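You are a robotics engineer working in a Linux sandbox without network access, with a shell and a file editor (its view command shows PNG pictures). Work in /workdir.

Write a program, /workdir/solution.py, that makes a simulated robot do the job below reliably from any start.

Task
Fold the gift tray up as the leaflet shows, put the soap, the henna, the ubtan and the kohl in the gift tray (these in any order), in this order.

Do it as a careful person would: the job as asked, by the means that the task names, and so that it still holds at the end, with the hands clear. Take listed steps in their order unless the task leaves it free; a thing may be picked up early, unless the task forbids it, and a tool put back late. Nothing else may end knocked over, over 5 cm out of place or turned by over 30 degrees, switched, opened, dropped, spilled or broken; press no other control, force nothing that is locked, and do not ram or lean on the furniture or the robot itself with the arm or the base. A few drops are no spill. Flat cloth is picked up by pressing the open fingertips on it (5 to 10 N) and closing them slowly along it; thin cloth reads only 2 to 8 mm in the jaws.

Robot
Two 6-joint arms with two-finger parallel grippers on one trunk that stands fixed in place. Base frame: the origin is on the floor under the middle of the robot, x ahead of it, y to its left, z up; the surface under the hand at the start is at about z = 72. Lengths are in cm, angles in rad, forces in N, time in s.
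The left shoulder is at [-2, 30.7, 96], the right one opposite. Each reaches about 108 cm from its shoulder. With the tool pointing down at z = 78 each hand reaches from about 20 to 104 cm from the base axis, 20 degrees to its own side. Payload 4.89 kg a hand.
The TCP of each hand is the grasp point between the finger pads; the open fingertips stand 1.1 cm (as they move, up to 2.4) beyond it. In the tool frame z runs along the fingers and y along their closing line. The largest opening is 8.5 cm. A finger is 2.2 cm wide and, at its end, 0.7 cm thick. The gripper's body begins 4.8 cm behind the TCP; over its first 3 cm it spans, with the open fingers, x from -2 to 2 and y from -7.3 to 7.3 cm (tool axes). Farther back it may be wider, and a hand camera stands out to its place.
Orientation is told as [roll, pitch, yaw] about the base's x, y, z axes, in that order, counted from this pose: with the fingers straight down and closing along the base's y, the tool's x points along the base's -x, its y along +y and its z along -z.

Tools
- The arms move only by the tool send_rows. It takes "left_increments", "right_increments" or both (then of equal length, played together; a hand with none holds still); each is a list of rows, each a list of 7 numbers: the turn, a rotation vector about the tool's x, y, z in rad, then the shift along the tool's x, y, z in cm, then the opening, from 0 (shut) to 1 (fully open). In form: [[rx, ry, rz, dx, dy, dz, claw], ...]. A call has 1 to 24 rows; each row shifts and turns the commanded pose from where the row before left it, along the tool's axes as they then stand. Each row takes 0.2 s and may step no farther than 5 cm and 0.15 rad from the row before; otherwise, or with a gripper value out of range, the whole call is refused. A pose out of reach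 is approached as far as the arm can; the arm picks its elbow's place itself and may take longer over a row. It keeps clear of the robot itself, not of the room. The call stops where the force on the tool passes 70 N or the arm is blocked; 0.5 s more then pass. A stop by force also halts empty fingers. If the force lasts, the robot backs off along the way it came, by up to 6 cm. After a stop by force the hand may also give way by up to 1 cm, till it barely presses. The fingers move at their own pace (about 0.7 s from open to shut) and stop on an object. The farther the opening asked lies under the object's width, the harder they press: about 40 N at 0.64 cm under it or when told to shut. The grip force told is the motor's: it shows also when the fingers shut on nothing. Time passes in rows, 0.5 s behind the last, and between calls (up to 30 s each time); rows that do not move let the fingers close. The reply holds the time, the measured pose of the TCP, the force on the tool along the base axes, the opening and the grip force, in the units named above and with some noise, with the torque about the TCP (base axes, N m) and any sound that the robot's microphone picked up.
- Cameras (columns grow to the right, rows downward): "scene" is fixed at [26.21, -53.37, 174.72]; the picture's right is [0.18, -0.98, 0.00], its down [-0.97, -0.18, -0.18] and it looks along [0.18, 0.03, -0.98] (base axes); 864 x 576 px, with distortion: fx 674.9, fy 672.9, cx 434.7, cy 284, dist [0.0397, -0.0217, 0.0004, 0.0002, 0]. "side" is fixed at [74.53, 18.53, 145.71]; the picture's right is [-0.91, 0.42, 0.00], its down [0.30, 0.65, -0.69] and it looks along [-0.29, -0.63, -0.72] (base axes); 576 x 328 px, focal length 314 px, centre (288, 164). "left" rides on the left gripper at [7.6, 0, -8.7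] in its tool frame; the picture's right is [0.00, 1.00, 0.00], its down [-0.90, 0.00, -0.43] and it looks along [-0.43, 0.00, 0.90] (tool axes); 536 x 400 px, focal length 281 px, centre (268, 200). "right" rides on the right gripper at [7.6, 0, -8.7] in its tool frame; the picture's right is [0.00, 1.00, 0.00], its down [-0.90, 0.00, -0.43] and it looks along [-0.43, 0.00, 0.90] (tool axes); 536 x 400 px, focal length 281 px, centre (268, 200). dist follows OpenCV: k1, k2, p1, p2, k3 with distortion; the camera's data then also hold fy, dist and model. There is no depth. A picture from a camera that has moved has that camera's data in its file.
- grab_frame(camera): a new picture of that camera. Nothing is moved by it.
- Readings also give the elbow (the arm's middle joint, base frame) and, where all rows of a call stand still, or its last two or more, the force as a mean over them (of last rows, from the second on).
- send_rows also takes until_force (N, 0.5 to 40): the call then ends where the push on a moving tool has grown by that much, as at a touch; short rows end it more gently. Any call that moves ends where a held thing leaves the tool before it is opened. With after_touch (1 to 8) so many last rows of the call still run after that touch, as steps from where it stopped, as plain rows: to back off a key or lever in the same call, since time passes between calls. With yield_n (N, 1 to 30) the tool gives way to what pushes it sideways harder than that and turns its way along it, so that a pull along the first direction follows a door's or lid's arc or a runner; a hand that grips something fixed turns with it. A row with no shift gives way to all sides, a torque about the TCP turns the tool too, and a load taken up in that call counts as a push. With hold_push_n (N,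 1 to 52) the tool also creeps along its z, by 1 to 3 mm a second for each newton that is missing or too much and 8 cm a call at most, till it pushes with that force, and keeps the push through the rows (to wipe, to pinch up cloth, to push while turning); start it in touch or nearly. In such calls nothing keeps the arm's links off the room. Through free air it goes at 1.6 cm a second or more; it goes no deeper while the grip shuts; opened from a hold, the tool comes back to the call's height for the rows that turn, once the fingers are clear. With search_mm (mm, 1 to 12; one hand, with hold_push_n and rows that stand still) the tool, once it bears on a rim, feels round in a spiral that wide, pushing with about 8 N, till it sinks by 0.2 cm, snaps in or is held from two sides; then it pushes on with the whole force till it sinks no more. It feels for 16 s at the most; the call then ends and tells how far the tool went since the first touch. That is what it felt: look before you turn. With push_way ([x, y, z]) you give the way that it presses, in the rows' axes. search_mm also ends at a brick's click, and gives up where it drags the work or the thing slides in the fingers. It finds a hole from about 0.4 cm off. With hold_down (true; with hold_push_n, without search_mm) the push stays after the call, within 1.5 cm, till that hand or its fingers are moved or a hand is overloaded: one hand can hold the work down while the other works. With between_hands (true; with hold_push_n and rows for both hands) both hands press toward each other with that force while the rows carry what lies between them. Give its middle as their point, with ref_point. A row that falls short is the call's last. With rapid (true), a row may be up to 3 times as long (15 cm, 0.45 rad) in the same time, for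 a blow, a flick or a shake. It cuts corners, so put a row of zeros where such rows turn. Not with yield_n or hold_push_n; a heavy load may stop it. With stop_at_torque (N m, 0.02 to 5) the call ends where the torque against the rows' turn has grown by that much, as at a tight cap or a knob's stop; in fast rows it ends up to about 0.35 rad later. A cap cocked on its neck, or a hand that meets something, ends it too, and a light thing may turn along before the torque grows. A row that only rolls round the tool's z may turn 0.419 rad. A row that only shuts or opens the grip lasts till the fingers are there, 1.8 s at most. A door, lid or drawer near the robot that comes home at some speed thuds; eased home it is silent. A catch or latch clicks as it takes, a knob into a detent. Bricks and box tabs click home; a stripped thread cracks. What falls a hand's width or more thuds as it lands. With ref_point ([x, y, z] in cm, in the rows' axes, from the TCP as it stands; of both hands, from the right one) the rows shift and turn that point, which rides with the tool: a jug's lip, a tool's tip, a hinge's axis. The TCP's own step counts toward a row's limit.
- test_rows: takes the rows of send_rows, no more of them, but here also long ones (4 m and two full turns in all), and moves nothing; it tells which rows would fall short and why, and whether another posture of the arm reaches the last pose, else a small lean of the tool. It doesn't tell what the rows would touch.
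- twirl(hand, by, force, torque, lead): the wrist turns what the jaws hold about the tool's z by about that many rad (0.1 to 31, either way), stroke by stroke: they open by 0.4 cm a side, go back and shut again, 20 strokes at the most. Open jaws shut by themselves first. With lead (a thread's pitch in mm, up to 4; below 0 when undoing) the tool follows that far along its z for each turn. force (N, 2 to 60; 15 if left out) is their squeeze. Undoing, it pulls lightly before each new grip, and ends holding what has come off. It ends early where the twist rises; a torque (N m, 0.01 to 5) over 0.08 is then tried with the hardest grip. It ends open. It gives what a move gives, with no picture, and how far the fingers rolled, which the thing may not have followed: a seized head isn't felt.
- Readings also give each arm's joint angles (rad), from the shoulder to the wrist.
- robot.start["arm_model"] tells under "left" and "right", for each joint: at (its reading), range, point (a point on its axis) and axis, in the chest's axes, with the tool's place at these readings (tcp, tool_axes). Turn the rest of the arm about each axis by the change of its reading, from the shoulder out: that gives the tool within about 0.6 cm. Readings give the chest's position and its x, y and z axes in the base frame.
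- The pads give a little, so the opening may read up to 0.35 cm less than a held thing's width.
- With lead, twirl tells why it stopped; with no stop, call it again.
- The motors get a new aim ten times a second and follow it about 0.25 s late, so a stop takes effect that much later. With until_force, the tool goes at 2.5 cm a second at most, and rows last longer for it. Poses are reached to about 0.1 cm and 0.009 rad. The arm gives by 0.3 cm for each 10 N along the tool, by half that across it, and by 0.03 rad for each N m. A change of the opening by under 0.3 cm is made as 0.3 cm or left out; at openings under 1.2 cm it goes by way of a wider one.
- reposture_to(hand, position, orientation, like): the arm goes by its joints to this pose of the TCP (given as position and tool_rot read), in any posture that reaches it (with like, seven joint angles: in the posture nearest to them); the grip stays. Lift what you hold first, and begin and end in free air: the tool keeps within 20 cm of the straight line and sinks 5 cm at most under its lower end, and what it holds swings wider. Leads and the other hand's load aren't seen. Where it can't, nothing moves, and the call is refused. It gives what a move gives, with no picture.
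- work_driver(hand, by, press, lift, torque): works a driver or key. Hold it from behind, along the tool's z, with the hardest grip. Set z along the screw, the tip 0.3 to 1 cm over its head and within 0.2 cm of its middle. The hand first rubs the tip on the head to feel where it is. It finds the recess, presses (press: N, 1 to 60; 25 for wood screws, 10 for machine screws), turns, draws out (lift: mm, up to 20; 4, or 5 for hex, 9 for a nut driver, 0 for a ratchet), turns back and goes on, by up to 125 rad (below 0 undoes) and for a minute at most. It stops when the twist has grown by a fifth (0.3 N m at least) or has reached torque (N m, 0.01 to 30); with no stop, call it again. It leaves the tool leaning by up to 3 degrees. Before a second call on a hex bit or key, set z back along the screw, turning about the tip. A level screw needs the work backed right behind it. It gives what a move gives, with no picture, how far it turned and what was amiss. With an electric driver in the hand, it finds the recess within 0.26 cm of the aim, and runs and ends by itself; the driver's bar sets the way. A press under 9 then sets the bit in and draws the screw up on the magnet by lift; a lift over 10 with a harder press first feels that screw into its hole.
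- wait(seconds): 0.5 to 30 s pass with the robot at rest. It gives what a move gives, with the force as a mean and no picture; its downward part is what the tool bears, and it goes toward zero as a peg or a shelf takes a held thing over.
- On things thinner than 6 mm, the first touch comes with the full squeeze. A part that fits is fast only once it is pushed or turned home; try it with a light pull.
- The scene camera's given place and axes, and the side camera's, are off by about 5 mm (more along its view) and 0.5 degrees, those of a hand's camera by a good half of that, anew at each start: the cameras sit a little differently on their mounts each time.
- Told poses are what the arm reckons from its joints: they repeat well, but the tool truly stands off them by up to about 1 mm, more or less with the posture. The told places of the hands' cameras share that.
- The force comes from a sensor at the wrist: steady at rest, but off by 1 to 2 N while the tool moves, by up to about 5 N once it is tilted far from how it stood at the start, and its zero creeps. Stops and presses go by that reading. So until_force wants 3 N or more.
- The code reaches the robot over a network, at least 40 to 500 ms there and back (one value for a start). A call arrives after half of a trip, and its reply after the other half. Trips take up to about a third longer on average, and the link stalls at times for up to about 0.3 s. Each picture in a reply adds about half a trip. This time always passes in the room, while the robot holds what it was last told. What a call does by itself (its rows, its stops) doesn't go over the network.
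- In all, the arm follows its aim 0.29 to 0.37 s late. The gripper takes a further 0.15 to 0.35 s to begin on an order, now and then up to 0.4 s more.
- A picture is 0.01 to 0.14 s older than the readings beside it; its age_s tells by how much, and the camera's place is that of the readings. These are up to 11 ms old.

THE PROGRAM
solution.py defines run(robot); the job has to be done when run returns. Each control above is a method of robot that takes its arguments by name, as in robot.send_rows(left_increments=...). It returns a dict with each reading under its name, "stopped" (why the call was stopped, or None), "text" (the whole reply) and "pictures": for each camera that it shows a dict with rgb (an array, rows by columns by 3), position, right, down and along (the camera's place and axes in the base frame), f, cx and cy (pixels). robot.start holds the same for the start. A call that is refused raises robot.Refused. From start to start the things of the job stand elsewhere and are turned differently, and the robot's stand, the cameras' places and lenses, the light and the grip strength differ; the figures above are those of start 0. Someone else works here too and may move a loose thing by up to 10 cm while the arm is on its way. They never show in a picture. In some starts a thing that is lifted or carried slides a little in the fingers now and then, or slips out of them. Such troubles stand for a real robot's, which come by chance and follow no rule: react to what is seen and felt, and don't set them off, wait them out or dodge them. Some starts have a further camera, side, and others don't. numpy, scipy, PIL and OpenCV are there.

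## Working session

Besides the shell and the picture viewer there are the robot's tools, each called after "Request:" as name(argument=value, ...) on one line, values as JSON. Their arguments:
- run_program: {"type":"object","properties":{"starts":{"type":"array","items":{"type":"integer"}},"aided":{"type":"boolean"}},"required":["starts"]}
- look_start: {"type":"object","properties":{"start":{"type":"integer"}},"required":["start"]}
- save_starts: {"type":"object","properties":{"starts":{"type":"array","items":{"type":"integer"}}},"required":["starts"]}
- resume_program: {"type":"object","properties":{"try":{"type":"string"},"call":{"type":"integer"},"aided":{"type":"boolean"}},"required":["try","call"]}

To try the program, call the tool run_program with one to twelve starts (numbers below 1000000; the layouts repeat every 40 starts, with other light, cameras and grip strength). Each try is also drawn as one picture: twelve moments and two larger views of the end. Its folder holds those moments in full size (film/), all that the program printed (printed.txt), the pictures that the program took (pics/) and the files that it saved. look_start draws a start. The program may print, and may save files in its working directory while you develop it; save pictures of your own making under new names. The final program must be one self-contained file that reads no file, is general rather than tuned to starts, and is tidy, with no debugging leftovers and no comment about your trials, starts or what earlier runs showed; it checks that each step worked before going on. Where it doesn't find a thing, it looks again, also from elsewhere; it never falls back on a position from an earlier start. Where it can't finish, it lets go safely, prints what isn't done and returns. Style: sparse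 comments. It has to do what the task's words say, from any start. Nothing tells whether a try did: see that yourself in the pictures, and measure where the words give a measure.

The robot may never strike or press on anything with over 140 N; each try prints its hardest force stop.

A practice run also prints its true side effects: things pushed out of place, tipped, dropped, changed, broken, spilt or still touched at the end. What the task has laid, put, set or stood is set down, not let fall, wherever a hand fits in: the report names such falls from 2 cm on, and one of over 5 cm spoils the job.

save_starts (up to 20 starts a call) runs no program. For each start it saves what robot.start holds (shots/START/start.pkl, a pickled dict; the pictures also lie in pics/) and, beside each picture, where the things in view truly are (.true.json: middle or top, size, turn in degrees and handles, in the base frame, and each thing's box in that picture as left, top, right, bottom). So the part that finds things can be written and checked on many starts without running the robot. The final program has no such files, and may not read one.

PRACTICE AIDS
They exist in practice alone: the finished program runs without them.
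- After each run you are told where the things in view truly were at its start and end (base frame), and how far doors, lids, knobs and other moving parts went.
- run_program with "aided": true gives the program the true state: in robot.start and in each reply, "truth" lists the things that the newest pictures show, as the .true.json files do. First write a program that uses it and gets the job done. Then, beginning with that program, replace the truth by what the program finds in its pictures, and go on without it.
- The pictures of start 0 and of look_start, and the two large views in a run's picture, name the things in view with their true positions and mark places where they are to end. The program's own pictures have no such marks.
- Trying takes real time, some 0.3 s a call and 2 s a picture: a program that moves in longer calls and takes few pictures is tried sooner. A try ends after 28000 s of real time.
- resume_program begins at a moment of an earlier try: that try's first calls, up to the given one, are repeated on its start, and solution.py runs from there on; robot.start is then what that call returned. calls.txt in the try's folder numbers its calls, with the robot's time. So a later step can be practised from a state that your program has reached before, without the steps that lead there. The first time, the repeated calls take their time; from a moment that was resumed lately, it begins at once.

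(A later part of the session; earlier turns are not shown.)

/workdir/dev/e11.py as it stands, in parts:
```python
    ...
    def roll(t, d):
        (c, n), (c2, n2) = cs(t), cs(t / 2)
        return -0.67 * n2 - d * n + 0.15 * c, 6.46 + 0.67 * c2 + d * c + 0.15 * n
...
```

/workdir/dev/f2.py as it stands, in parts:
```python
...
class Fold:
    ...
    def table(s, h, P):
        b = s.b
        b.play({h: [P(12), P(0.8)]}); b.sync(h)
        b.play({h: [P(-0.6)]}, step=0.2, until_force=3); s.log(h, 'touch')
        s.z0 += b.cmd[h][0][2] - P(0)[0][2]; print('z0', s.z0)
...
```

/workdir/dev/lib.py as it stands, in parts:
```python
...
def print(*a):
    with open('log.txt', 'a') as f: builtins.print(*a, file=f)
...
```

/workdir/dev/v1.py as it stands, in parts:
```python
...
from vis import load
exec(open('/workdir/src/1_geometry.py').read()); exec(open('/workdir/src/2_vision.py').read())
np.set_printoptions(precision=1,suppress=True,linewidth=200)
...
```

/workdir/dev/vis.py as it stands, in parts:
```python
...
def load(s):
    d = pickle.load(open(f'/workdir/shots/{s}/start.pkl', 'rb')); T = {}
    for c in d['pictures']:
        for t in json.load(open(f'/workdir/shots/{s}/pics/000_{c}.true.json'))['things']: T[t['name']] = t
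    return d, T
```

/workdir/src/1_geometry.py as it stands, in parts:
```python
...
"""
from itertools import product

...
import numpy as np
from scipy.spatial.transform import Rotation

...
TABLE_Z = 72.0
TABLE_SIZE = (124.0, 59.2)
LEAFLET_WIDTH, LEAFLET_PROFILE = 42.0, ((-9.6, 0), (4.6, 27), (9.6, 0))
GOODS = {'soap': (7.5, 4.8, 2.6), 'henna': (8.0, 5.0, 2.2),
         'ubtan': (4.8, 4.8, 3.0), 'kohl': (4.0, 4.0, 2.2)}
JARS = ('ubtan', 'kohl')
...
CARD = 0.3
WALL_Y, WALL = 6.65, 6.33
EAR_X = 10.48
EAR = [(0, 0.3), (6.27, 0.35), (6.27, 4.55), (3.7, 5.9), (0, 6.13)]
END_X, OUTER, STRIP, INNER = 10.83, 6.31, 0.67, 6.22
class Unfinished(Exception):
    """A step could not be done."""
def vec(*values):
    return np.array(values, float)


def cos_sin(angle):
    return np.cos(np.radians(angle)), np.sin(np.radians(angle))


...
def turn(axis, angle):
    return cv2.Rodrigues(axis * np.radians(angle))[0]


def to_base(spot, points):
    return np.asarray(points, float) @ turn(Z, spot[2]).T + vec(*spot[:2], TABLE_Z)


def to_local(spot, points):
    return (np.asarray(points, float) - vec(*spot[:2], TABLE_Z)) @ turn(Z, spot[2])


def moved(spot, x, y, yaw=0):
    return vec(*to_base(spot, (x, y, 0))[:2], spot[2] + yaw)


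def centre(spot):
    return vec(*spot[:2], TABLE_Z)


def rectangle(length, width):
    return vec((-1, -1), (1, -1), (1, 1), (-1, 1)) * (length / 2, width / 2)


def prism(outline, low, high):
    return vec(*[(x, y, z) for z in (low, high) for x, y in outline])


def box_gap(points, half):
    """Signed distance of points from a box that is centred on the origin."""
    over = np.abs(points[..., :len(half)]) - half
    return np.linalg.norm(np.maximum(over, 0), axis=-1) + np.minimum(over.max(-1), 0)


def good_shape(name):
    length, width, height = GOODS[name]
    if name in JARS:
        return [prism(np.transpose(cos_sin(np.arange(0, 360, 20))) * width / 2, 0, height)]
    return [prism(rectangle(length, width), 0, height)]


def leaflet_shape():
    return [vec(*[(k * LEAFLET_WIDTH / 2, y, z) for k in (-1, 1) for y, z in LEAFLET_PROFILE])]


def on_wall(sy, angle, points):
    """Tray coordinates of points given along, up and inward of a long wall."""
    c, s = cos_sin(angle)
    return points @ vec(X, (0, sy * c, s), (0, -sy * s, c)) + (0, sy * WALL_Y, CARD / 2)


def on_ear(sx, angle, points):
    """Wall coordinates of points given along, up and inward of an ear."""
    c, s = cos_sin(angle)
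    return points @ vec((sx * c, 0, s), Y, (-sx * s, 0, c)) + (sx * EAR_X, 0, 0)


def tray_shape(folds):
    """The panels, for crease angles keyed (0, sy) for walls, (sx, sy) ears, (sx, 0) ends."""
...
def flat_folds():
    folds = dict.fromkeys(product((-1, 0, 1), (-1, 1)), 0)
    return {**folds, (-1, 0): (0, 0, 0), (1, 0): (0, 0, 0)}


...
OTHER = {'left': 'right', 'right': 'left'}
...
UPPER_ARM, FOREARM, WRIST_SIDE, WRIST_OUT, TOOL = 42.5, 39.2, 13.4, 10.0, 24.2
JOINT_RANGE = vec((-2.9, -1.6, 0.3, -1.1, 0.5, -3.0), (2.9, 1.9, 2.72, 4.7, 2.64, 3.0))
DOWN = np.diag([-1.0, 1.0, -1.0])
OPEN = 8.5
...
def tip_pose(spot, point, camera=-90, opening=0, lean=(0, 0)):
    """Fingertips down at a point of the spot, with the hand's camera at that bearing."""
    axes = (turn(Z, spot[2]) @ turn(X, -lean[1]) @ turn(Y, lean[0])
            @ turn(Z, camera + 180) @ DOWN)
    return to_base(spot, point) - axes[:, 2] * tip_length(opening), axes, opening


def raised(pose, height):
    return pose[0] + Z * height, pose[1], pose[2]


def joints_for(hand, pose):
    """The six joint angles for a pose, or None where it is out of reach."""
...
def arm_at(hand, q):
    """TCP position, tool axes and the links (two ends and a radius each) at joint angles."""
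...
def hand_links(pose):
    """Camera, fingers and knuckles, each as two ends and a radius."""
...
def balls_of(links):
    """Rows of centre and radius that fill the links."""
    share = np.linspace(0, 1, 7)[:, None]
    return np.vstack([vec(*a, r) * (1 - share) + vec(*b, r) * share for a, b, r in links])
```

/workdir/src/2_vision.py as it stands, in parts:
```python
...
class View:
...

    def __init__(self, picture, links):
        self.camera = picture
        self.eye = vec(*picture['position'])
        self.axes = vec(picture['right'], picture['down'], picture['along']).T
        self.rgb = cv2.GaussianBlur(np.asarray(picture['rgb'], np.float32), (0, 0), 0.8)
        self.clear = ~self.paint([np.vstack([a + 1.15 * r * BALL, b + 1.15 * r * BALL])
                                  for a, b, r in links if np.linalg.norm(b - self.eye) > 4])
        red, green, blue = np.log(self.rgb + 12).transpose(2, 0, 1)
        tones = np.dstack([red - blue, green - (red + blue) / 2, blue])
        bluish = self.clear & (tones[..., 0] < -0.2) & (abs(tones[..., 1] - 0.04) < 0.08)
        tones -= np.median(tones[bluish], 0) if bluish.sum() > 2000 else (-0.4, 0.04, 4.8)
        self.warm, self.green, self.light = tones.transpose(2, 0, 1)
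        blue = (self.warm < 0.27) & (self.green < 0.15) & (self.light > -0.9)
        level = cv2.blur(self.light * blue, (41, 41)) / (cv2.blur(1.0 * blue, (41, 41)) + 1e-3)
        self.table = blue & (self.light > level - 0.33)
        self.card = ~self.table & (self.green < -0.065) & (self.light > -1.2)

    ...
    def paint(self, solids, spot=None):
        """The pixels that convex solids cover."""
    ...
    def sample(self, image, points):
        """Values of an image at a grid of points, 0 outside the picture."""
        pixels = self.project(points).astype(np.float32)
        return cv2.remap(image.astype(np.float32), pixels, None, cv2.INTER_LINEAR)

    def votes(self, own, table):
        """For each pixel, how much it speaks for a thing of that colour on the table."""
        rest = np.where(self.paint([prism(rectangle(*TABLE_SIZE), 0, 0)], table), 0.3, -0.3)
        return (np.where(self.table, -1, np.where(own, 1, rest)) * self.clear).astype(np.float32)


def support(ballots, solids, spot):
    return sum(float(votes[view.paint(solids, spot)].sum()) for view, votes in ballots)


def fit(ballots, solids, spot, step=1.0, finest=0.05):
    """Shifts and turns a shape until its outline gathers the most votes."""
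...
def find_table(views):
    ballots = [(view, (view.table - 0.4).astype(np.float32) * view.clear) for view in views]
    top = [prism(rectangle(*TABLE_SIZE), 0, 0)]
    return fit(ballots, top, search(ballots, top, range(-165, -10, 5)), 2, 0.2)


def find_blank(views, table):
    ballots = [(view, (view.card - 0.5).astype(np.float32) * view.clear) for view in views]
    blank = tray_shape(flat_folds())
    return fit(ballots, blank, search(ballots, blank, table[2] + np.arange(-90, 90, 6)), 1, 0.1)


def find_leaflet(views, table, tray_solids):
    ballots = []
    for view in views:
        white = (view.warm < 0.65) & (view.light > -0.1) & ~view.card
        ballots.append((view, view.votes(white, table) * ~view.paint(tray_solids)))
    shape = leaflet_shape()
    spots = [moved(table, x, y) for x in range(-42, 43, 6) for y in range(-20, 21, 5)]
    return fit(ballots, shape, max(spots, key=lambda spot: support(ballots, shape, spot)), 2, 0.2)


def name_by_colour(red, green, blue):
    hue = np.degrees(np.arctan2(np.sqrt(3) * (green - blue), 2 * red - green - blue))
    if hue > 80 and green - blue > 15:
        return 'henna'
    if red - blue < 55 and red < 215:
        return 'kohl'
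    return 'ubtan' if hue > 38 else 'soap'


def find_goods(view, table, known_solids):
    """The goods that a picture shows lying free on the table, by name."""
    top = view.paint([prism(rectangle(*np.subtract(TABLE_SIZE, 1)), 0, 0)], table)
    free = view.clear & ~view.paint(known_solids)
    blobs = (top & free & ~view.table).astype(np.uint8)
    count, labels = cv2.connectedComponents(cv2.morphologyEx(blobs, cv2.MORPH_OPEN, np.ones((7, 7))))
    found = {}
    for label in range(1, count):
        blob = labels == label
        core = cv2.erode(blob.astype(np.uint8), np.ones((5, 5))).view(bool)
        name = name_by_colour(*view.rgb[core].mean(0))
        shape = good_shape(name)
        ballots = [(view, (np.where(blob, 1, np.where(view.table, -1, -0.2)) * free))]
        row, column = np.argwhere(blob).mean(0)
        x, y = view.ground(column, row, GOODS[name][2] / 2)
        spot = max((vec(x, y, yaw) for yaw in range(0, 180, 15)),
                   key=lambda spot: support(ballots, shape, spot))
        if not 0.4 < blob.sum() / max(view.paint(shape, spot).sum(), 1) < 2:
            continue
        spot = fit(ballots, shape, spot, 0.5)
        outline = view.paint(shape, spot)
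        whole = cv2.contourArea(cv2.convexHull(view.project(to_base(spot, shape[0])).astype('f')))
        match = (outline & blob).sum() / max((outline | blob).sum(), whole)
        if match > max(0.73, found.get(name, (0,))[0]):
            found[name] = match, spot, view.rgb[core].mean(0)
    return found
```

```bash
cd /workdir && python - <<'EOF'
s=open('src/2_vision.py').read()
s=s.replace("found[name] = match, spot, view.rgb[core].mean(0)","found[name] = match, spot")
s=s.replace("""    def __init__(self, picture, links):
        self.camera = picture
        self.eye = vec(*picture['position'])
""","""    def __init__(self, picture, links, weight=1.0, shift=0.0):
        self.camera, self.weight = picture, weight
        self.eye = vec(*picture['position']) + shift
""")
s=s.replace("""    def votes(self, own, table):
        \"\"\"For each pixel, how much it speaks for a thing of that colour on the table.\"\"\"
        rest = np.where(self.paint([prism(rectangle(*TABLE_SIZE), 0, 0)], table), 0.3, -0.3)
        return (np.where(self.table, -1, np.where(own, 1, rest)) * self.clear).astype(np.float32)
""","""    def ballot(self, votes):
        return self, (votes * self.clear * self.weight).astype(np.float32)

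    def votes(self, own, table):
        \"\"\"For each pixel, how much it speaks for a thing of that colour on the table.\"\"\"
        rest = np.where(self.paint([prism(rectangle(*TABLE_SIZE), 0, 0)], table), 0.3, -0.3)
        return np.where(self.table, -1, np.where(own, 1, rest))
""")
s=s.replace("(view, (view.table - 0.4).astype(np.float32) * view.clear)","view.ballot(view.table - 0.4)")
s=s.replace("(view, (view.card - 0.5).astype(np.float32) * view.clear)","view.ballot(view.card - 0.5)")
s=s.replace("ballots.append((view, view.votes(white, table) * ~view.paint(tray_solids)))","ballots.append(view.ballot(view.votes(white, table) * ~view.paint(tray_solids)))")
s=s.replace("""def name_by_colour""","""def follow_tray(views, tray, folds, table, leaflet):
    \"\"\"Where the tray now lies near that spot, and the share of its outline that shows card.\"\"\"
    shape = tray_shape(folds)
    ballots = [view.ballot(np.where(view.paint(leaflet_shape(), leaflet), view.card - 0.7,
                                    view.votes(view.card, table))) for view in views]
    spots = [moved(tray, x, y) for x, y in product(range(-12, 13, 3), repeat=2)]
    tray = fit(ballots, shape, max(spots, key=lambda spot: support(ballots, shape, spot)))
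    seen = np.concatenate([view.card[view.paint(shape, tray) & view.clear] for view in views])
    return tray, seen.sum() / max(len(seen), 2000)


def crease_angle(view, tray, folds, crease):
    \"\"\"The angle of a standing wall or ear, from the fluted edge that it shows; else 0.\"\"\"
    sx, sy = crease
    angles = np.arange(-30 if sx else 40, 126.0)
    if sx:
        along = np.arange(1.5, 6.1, 0.1)
        up = np.interp(along, *np.transpose(EAR[:1:-1]))
        edge = np.column_stack([along, up, 0 * along])
        lines = [on_wall(sy, folds[0, sy], on_ear(sx, angle, edge)) for angle in angles]
    else:
        edge = np.arange(-10, 10, 0.1)[:, None] * X + WALL * Y
        lines = [on_wall(sy, angle, edge) for angle in angles]
    lines = to_base(tray, lines)
    green = view.sample(view.rgb[..., 1], lines)
    usable = view.sample(view.clear & ~view.table, lines) > 0.5
    ripple = np.abs(green[:, :-8] + green[:, 8:] - 2 * green[:, 4:-4])
    scores = (np.minimum(ripple, 60) * (usable[:, :-8] & usable[:, 8:])).mean(1)
    scores = np.convolve(scores, np.ones(3) / 3, 'same')
    return angles[scores.argmax()] if scores.max() > 8 else 0, scores.max()


def name_by_colour""")
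open('src/2_vision.py','w').write(s)
EOF
cat > src/3_room.py <<'EOF'
class Room:
    """Where everything is, and how much space that leaves."""

    def __init__(self):
        self.table = self.leaflet = self.tray = None
        self.folds = flat_folds()
        self.goods = {}

    def tray_solids(self):
        return [to_base(self.tray, panel) for panel in tray_shape(self.folds)]

    def table_margin(self, points):
        return -box_gap(to_local(self.table, points), np.divide(TABLE_SIZE, 2)).max()

    def gaps(self, points):
        """Distances from the leaflet, the room's walls and the robot's trunk."""
        x, y, z = to_local(self.leaflet, points).T
        face = np.max([0.465 * z - 0.885 * (y + 9.6), 0.18 * z + 0.98 * (y - 9.6), z - 27], 0)
        flank = np.abs(x) - LEAFLET_WIDTH / 2
        leaflet = np.where((face > 0) & (flank > 0), np.hypot(face, flank), np.maximum(face, flank))
        walls = (np.divide(TABLE_SIZE, 2) - to_local(self.table, points)[:, :2]).min(1)
        trunk = box_gap(points - (2.25, 0, 77.7), (14.25, 55.5, 2)) - 0.7
        return np.min([leaflet, walls, trunk], 0)

    def clearance(self, hand, pose, others=None):
        """The arm's least gap to the room, itself and other balls; below 0 if out of reach."""
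        q = joints_for(hand, pose)
        if q is None:
            return -9.0
        links = arm_at(hand, q)[2]
        gripper = balls_of(hand_links(pose))
        balls = np.vstack([balls_of(links[2:]), gripper])
        gap = min((self.gaps(balls[:, :3]) - balls[:, 3]).min(),
                  ball_gap(gripper, balls_of(links[:4])))
        return gap if others is None else min(gap, ball_gap(balls, others))

    def comfort(self, poses, wanted=0.0):
        """0 where one of the poses is barely possible, 1 where all have room to spare."""
        ease = 1.0
        for hand, pose in poses:
            q = joints_for(hand, pose)
            ease = -1 if q is None else min(ease, (q[2] - 0.3) / 0.5, (2.78 - q[2]) / 0.25)
            if ease < wanted:
                return ease
        for hand, pose in poses:
            ease = min(ease, self.clearance(hand, pose) / 3)
            if ease < wanted:
                break
        return ease

    def station_comfort(self, spot, stage, wanted=0.0):
        poses, touches = stage_poses(spot, *stage)
        floor = prism(rectangle(2 * END_X, 2 * WALL_Y), 0, 0)
        ease = min(self.table_margin(to_base(spot, [*floor, *touches])) - 0.4,
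                   self.gaps(to_base(spot, self.tray_rim)).min() / 1.5)
        return ease if ease < wanted else min(ease, self.comfort(poses, wanted))

    def best_station(self, stages):
        """The spot for the tray and the stage that give most comfort for least rearranging."""
        def effort(spot):
            return 0.1 + np.hypot(*(spot - self.tray)[:2]) / 250 + abs(spot[2] - self.tray[2]) / 500

        grid = product(range(-36, 37, 4), np.arange(-21, 6, 1.0), range(-40, 61, 10))
        spots = [moved(self.table, *place) for place in grid]
        best, choice = -0.5, None
        for cost, spot in [(0, self.tray)] + sorted(((effort(s), s) for s in spots),
                                                    key=lambda pair: pair[0]):
            if 1 - cost <= best:
                break
            for stage in stages:
                wanted = max(best + cost + 0.01, 0.25)
                ease = self.station_comfort(spot, stage, wanted)
                route = ease >= wanted and self.route(spot)
                if route:
                    score = ease - cost - 0.1 * len(self.in_the_way(route, stage))
                    if score > best:
                        best, choice = score, (spot, stage, ease)
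        if choice is None:
            raise Unfinished('there is no place where both hands can work on the tray')
        return choice

    def route(self, goal):
        """Spots along which the tray slides to the goal without meeting the room."""
        least = min(1, self.gaps(to_base(self.tray, self.tray_rim)).min()) - 0.2
        front = vec(*turn(Z, self.table[2])[:2] @ -Y, 0)
        for drop, (shift, spin) in product((0, 3, 6), ((0.5, 0.5), (0.1, 0.9), (0.9, 0.1))):
            via = self.tray + (goal - self.tray) * (shift, shift, spin) + drop * front
            spots = [self.tray]
            for end in (via, goal):
                count = int(np.linalg.norm((end - spots[-1]) * (1, 1, 0.4)) / 2) + 2
                spots += list(np.linspace(spots[-1], end, count)[1:])
            if all(self.gaps(to_base(spot, self.tray_rim)).min() > least
                   and self.table_margin(centre(spot)) > 6 for spot in spots):
                return spots
        return []

    def work_gaps(self, points, route, stage):
        """Distances of table points from the sliding tray and from the fingers at work."""
        gaps = []
        for panel in tray_shape(self.folds):
            low, high = panel.min(0), panel.max(0)
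            gaps += [box_gap(to_local(spot, points) - (low + high) / 2, (high - low)[:2] / 2)
                     for spot in route]
        for _, pose in stage_poses(route[-1], *stage)[0]:
            gaps += [np.hypot(*(points[:, :2] - ball[:2]).T) - ball[3]
                     for ball in balls_of(hand_links(pose)) if ball[2] - ball[3] < TABLE_Z + 3]
        return np.min(gaps, 0)

    def in_the_way(self, route, stage):
        return [name for name, spot in self.goods.items()
                if self.work_gaps(to_base(spot, rim_of(good_shape(name))), route, stage).min() < 1.5]

    @property
    def tray_rim(self):
        return tray_rim(tuple(self.folds.items()))

    def goods_gap(self, points, but):
        """Level distance of points from the tray and from all goods but one."""
        gaps = [np.linalg.norm(points[:, None, :2] - to_base(self.tray, self.tray_rim)[:, :2], axis=2).min(),
                box_gap(to_local(self.tray, points), (END_X, WALL_Y)).min()]
        gaps += [box_gap(to_local(spot, points), np.divide(GOODS[name][:2], 2)).min()
                 for name, spot in self.goods.items() if name != but]
        return min(gaps)

    def grips(self, name, spot):
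        """Ways to take a thing from above, best first: comfort, hand and the gripped spot."""
        found = []
        tray = np.c_[to_base(self.tray, self.tray_rim), np.zeros(len(self.tray_rim))]
        others = [np.c_[to_base(place, rim), np.zeros(len(rim))] for other, place in self.goods.items()
                  if other != name for rim in [rim_of(good_shape(other))]]
        others = np.vstack([tray[tray[:, 2] > TABLE_Z + 1], *others, (0, 0, 0, 0)])
        for hand, yaw in product(SIDE, range(0, 360, 30 if name in JARS else 180)):
            held = spot + (0, 0, yaw)
            pose = grip_pose(held, 0, GOODS[name][1] + 2)
            ease = min(self.comfort([(hand, pose), (hand, raised(pose, 10))]),
                       ball_gap(balls_of(hand_links(pose)), others) / 2 + 0.4)
            if ease > 0.15:
                found.append((ease - abs(joints_for(hand, pose)[5]) / 20, hand, held))
        return sorted(found, key=lambda grip: -grip[0])


def ball_gap(first, second):
    return (cdist(first[:, :3], second[:, :3]) - first[:, 3:] - second[:, 3]).min()


def rim_of(solids):
    """Points about 1.5 cm apart along the edges of prisms."""
    return np.vstack([np.linspace(a, b, int(np.linalg.norm(b - a) / 1.5) + 1, endpoint=False)
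                      for solid in solids for face in np.split(solid, 2)
                      for a, b in zip(face, np.roll(face, 1, 0))])


@lru_cache
def tray_rim(folds):
    return rim_of(tray_shape(dict(folds)))


def grip_pose(spot, height, opening):
    return tip_pose(spot, (0, 0, GRIP_HEIGHT + height), 0, opening)


def look_pose(spot, hand, camera=-90):
    return tip_pose(spot, (8 * SIDE[hand], -1, 20), camera)


def hold_pose(spot, hand, y, height):
    """The holding hand leans out over its own end, farther while a long wall swings in."""
    x, lean = (4.5, 25) if y else (4, 15)
    return tip_pose(spot, (SIDE[hand] * x, y, height), lean=(SIDE[hand] * lean, 0))


def outward(hand):
    """The bearing that puts a hand's camera over its own end of the tray."""
    return 90 * SIDE[hand] - 90


def ear_pose(spot, sx, sy, angle, height=2.5):
    """Shut fingers behind an ear at that angle, leaning so that their tips touch first."""
    c, s = cos_sin(angle)
    behind = 1.1 * abs(c) + 0.75 * abs(s) + CARD / 2
    point = sx * (EAR_X + 4.5 * c + behind * s), sy * (WALL_Y - 4.5 * s + behind * c), height
    return tip_pose(spot, point, lean=(sx * 11 * s, sy * 7 * c))


def stage_poses(spot, kind, hand):
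    """The outermost poses of a stage, and the tray points where it touches the table."""
    k = SIDE[hand]
    if kind == 'pack':
        poses = [(hand, tip_pose(spot, (x, 0, z), -90, 5)) for x in (-6, 6) for z in (1, 12)]
        return poses + [(OTHER[hand], pose) for _, pose in poses], []
    poses = [look_pose(spot, hand)]
    if kind == 'walls':
        touches = [(3.5 * k, sy * 14.2, 0) for sy in (-1, 1)]
        holds = (-1.8, 1.8)
        for sy in (-1, 1):
            poses += [tip_pose(spot, (5 * k, sy * 14.8, 0)),
                      tip_pose(spot, (3.5 * k, sy * 9.7, 0), outward(hand), OPEN, (0, sy * 3))]
    else:
        touches, holds = [(25.5 * k, 0, 0)], (0,)
        poses += [ear_pose(spot, k, sy, angle) for sy in (-1, 1) for angle in (-45, 30, 150)]
        poses += [tip_pose(spot, (20.7 * k, 0, 0), -90, OPEN),
                  tip_pose(spot, (26 * k, 0, 0), outward(hand)),
                  tip_pose(spot, (8 * k, 0, 7), outward(hand))]
    return ([(hand, pose) for pose in poses]
            + [(OTHER[hand], hold_pose(spot, OTHER[hand], y, 0)) for y in holds]), touches


EOF
sed -i 's/^from itertools import product/from functools import lru_cache\nfrom itertools import product/; s/^from scipy.spatial.transform/from scipy.spatial.distance import cdist\nfrom scipy.spatial.transform/; s/^JARS = .*/&\nGRIP_HEIGHT = 0.5/; s/1.9, 2.72, 4.7/1.9, 2.75, 4.7/' src/1_geometry.py
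cat > dev/p3.py <<'EOF'
import sys,pickle,time
for f in ('1_geometry','3_room'): exec(open(f'/workdir/src/{f}.py').read())
np.set_printoptions(precision=0,suppress=True,linewidth=200)
LAY=pickle.load(open('/workdir/dev/layouts.pkl','rb'))
for s in map(int,sys.argv[1:]):
    r=Room(); r.table,r.tray,r.leaflet,r.goods=LAY[s]; t0=time.time()
    msg=' '.join(f"{n[0]}:{g[0][1][0]}{g[0][0]:.1f}" if g else n.upper() for n,p in r.goods.items() for g in [r.grips(n,p)])
    def go(stages):
        global msg
        spot,stage,ease=r.best_station(stages); way=r.in_the_way(r.route(spot),stage)
        msg+=f" | {stage[0][0]}{stage[1][0]} {ease:.1f} "+('stay' if spot is r.tray else '%.0f %.0f %.0f'%(*to_local(r.table,centre(spot))[:2],spot[2]-r.table[2]))+' '+''.join(n[0] for n in way)
        for n in way: del r.goods[n]
        r.tray=spot; return stage[1]
    try:
        h=go([('walls',h) for h in SIDE]); r.folds[0,-1]=r.folds[0,1]=85
        h=go([('end',h),('end',OTHER[h])]); k=SIDE[h]; r.folds[k,-1]=r.folds[k,1]=90; r.folds[k,0]=(90,90,90)
        h=go([('end',OTHER[h])]); k=SIDE[h]; r.folds[k,-1]=r.folds[k,1]=90; r.folds[k,0]=(90,90,90)
        go([('pack',h)])
    except Unfinished: msg+=' FAIL'
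    print(s,msg,round(time.time()-t0),'s')
EOF
(python dev/p3.py $(seq 0 14) > /tmp/a.txt 2>&1 & python dev/p3.py $(seq 15 29) > /tmp/b.txt 2>&1; wait; cat /tmp/a.txt /tmp/b.txt)
```

```text
0 s:l1.0 h:r1.0 u:r1.0 k:r1.0 | wr 1.0 -20 -8 -40 s | er 1.0 -20 -1 -40  | el 1.0 -32 -5 -40  | pl 1.0 stay  11 s
1 s:l1.0 h:r0.9 u:r1.0 k:r1.0 | wr 1.0 -16 -8 -30 s | er 1.0 -12 -3 -30  | el 1.0 -16 -13 -20  | pl 1.0 stay  18 s
2 s:r1.0 h:r1.0 u:l1.0 k:r1.0 | wl 1.0 -36 -13 -10 su | el 1.0 -32 -13 -10  | er 0.8 -36 -14 10  | pr 1.0 stay  12 s
3 s:l1.0 HENNA u:r1.0 KOHL | wr 1.0 stay  | er 1.0 stay  | el 1.0 -4 -13 -30  | pl 1.0 -8 -13 -30  1 s
4 s:l1.0 h:r0.7 u:l1.0 k:r1.0 | wl 1.0 -32 -8 10 sh | el 1.0 stay  | er 0.9 -36 -7 10  | pr 1.0 stay  13 s
5 s:l1.0 h:r1.0 u:r1.0 k:r1.0 | wr 1.0 -4 -14 20  | er 1.0 -8 -14 20  | el 1.0 -12 -18 20  | pl 1.0 -24 -19 10  2 s
6 s:r1.0 HENNA u:l1.0 KOHL | wr 1.0 -0 -14 0  | er 1.0 0 -16 0  | el 1.0 -8 -16 0 u | pl 1.0 -20 -16 0  16 s
7 s:r1.0 h:r1.0 u:l1.0 k:r1.0 | wr 1.0 -0 -12 30  | er 1.0 0 -15 30  | el 1.0 -8 -15 30  | pl 1.0 -20 -15 30  1 s
8 s:l1.0 h:r1.0 u:l1.0 k:r0.9 | wr 1.0 8 -16 20  | er 1.0 4 -16 20  | el 1.0 -4 -16 20  | pl 1.0 -16 -16 20  1 s
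9 s:r1.0 h:r1.0 u:r0.7 k:r1.0 | wl 1.0 -8 -13 20  | el 1.0 stay  | er 1.0 -32 -3 -20  | pr 1.0 stay  6 s
10 s:l1.0 h:r1.0 u:r1.0 k:r1.0 | wl 1.0 -12 -12 30 s | el 1.0 stay  | er 1.0 -36 -11 30 u | pr 1.0 stay  23 s
11 s:l1.0 h:r0.9 u:l1.0 k:r1.0 | wl 1.0 -36 -12 10 shu | el 1.0 -32 -12 10  | er 0.7 -4 -13 30  | pr 1.0 -28 -13 30  14 s
12 s:l1.0 h:r0.9 u:r1.0 k:r1.0 | wl 1.0 -32 -2 -20 su | el 1.0 stay  | er 0.9 -36 -0 -10  | pr 1.0 stay  15 s
13 s:r1.0 h:r1.0 u:l1.0 k:r0.9 | wl 1.0 0 -13 10 h | el 1.0 stay  | er 1.0 stay  | pr 1.0 -4 -13 10  6 s
14 s:l1.0 h:r0.9 u:r1.0 k:r1.0 | wl 1.0 stay  | el 1.0 stay  | er 1.0 stay  | pr 1.0 stay  1 s
15 s:l1.0 h:r0.9 u:l1.0 k:r1.0 | wr 1.0 stay  | er 1.0 stay  | el 1.0 stay  | pl 1.0 0 -12 -30  1 s
16 s:r1.0 h:r1.0 u:l1.0 k:r0.8 | wr 1.0 4 -15 20  | er 1.0 -0 -15 20  | el 1.0 -8 -15 20 s | pl 1.0 -20 -15 20  9 s
17 s:l1.0 h:r1.0 u:l1.0 k:r1.0 | wl 1.0 stay  | el 1.0 stay  | er 1.0 stay  | pr 1.0 -12 -17 30  1 s
18 s:r1.0 h:r1.0 u:r1.0 k:r1.0 | wl 1.0 -24 -13 20 u | el 1.0 stay  | er 0.8 -36 -8 10 s | pr 1.0 stay  14 s
19 s:r0.9 h:r1.0 u:l1.0 k:r1.0 | wl 1.0 -28 -8 10 su | el 1.0 stay  | er 0.7 -36 -4 10  | pr 1.0 stay  16 s
20 s:r1.0 h:r0.9 u:r1.0 k:r1.0 | wl 1.0 -12 -14 0  | el 1.0 stay  | er 1.0 0 -14 20  | pr 1.0 -20 -14 20  3 s
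21 s:r1.0 h:r1.0 u:l1.0 k:r1.0 | wl 1.0 stay u | el 1.0 stay  | er 1.0 stay  | pr 1.0 -4 -11 10  1 s
22 s:r1.0 HENNA u:l1.0 k:r1.0 | wl 1.0 stay  | el 1.0 stay  | er 1.0 stay  | pr 1.0 -8 -14 0  1 s
23 s:r1.0 h:r1.0 u:l1.0 k:r1.0 | wr 0.9 -0 -14 30  | er 1.0 -4 -15 30  | el 1.0 -12 -18 20  | pl 1.0 -24 -18 20  3 s
24 s:r1.0 h:r1.0 u:l1.0 k:r1.0 | wl 1.0 -4 -14 0  | el 1.0 stay s | er 1.0 4 -6 0  | pr 1.0 -8 -8 0  2 s
25 s:l0.9 h:r1.0 u:l1.0 k:r1.0 | wl 1.0 -16 -13 30 s | el 1.0 stay  | er 1.0 -36 -2 0  | pr 1.0 stay  15 s
26 s:l1.0 h:r1.0 u:l1.0 k:r1.0 | wr 1.0 4 -15 20 h | er 0.9 stay  | el 1.0 -4 -15 20  | pl 1.0 -16 -15 20  6 s
27 s:r1.0 h:r0.9 u:r1.0 k:r1.0 | wl 1.0 -8 -13 10  | el 1.0 stay  | er 1.0 -4 -9 20  | pr 1.0 -16 -13 20  3 s
28 s:l1.0 h:r0.9 u:l1.0 k:r1.0 | wl 1.0 -12 -11 -10 u | el 1.0 stay  | er 1.0 -20 -4 -10  | pr 1.0 stay  9 s
29 s:l1.0 h:r0.9 u:r1.0 k:r0.2 | wr 1.0 -4 -14 -30 h | er 1.0 stay  | el 1.0 -8 -14 -30  | pl 1.0 stay  7 s
```

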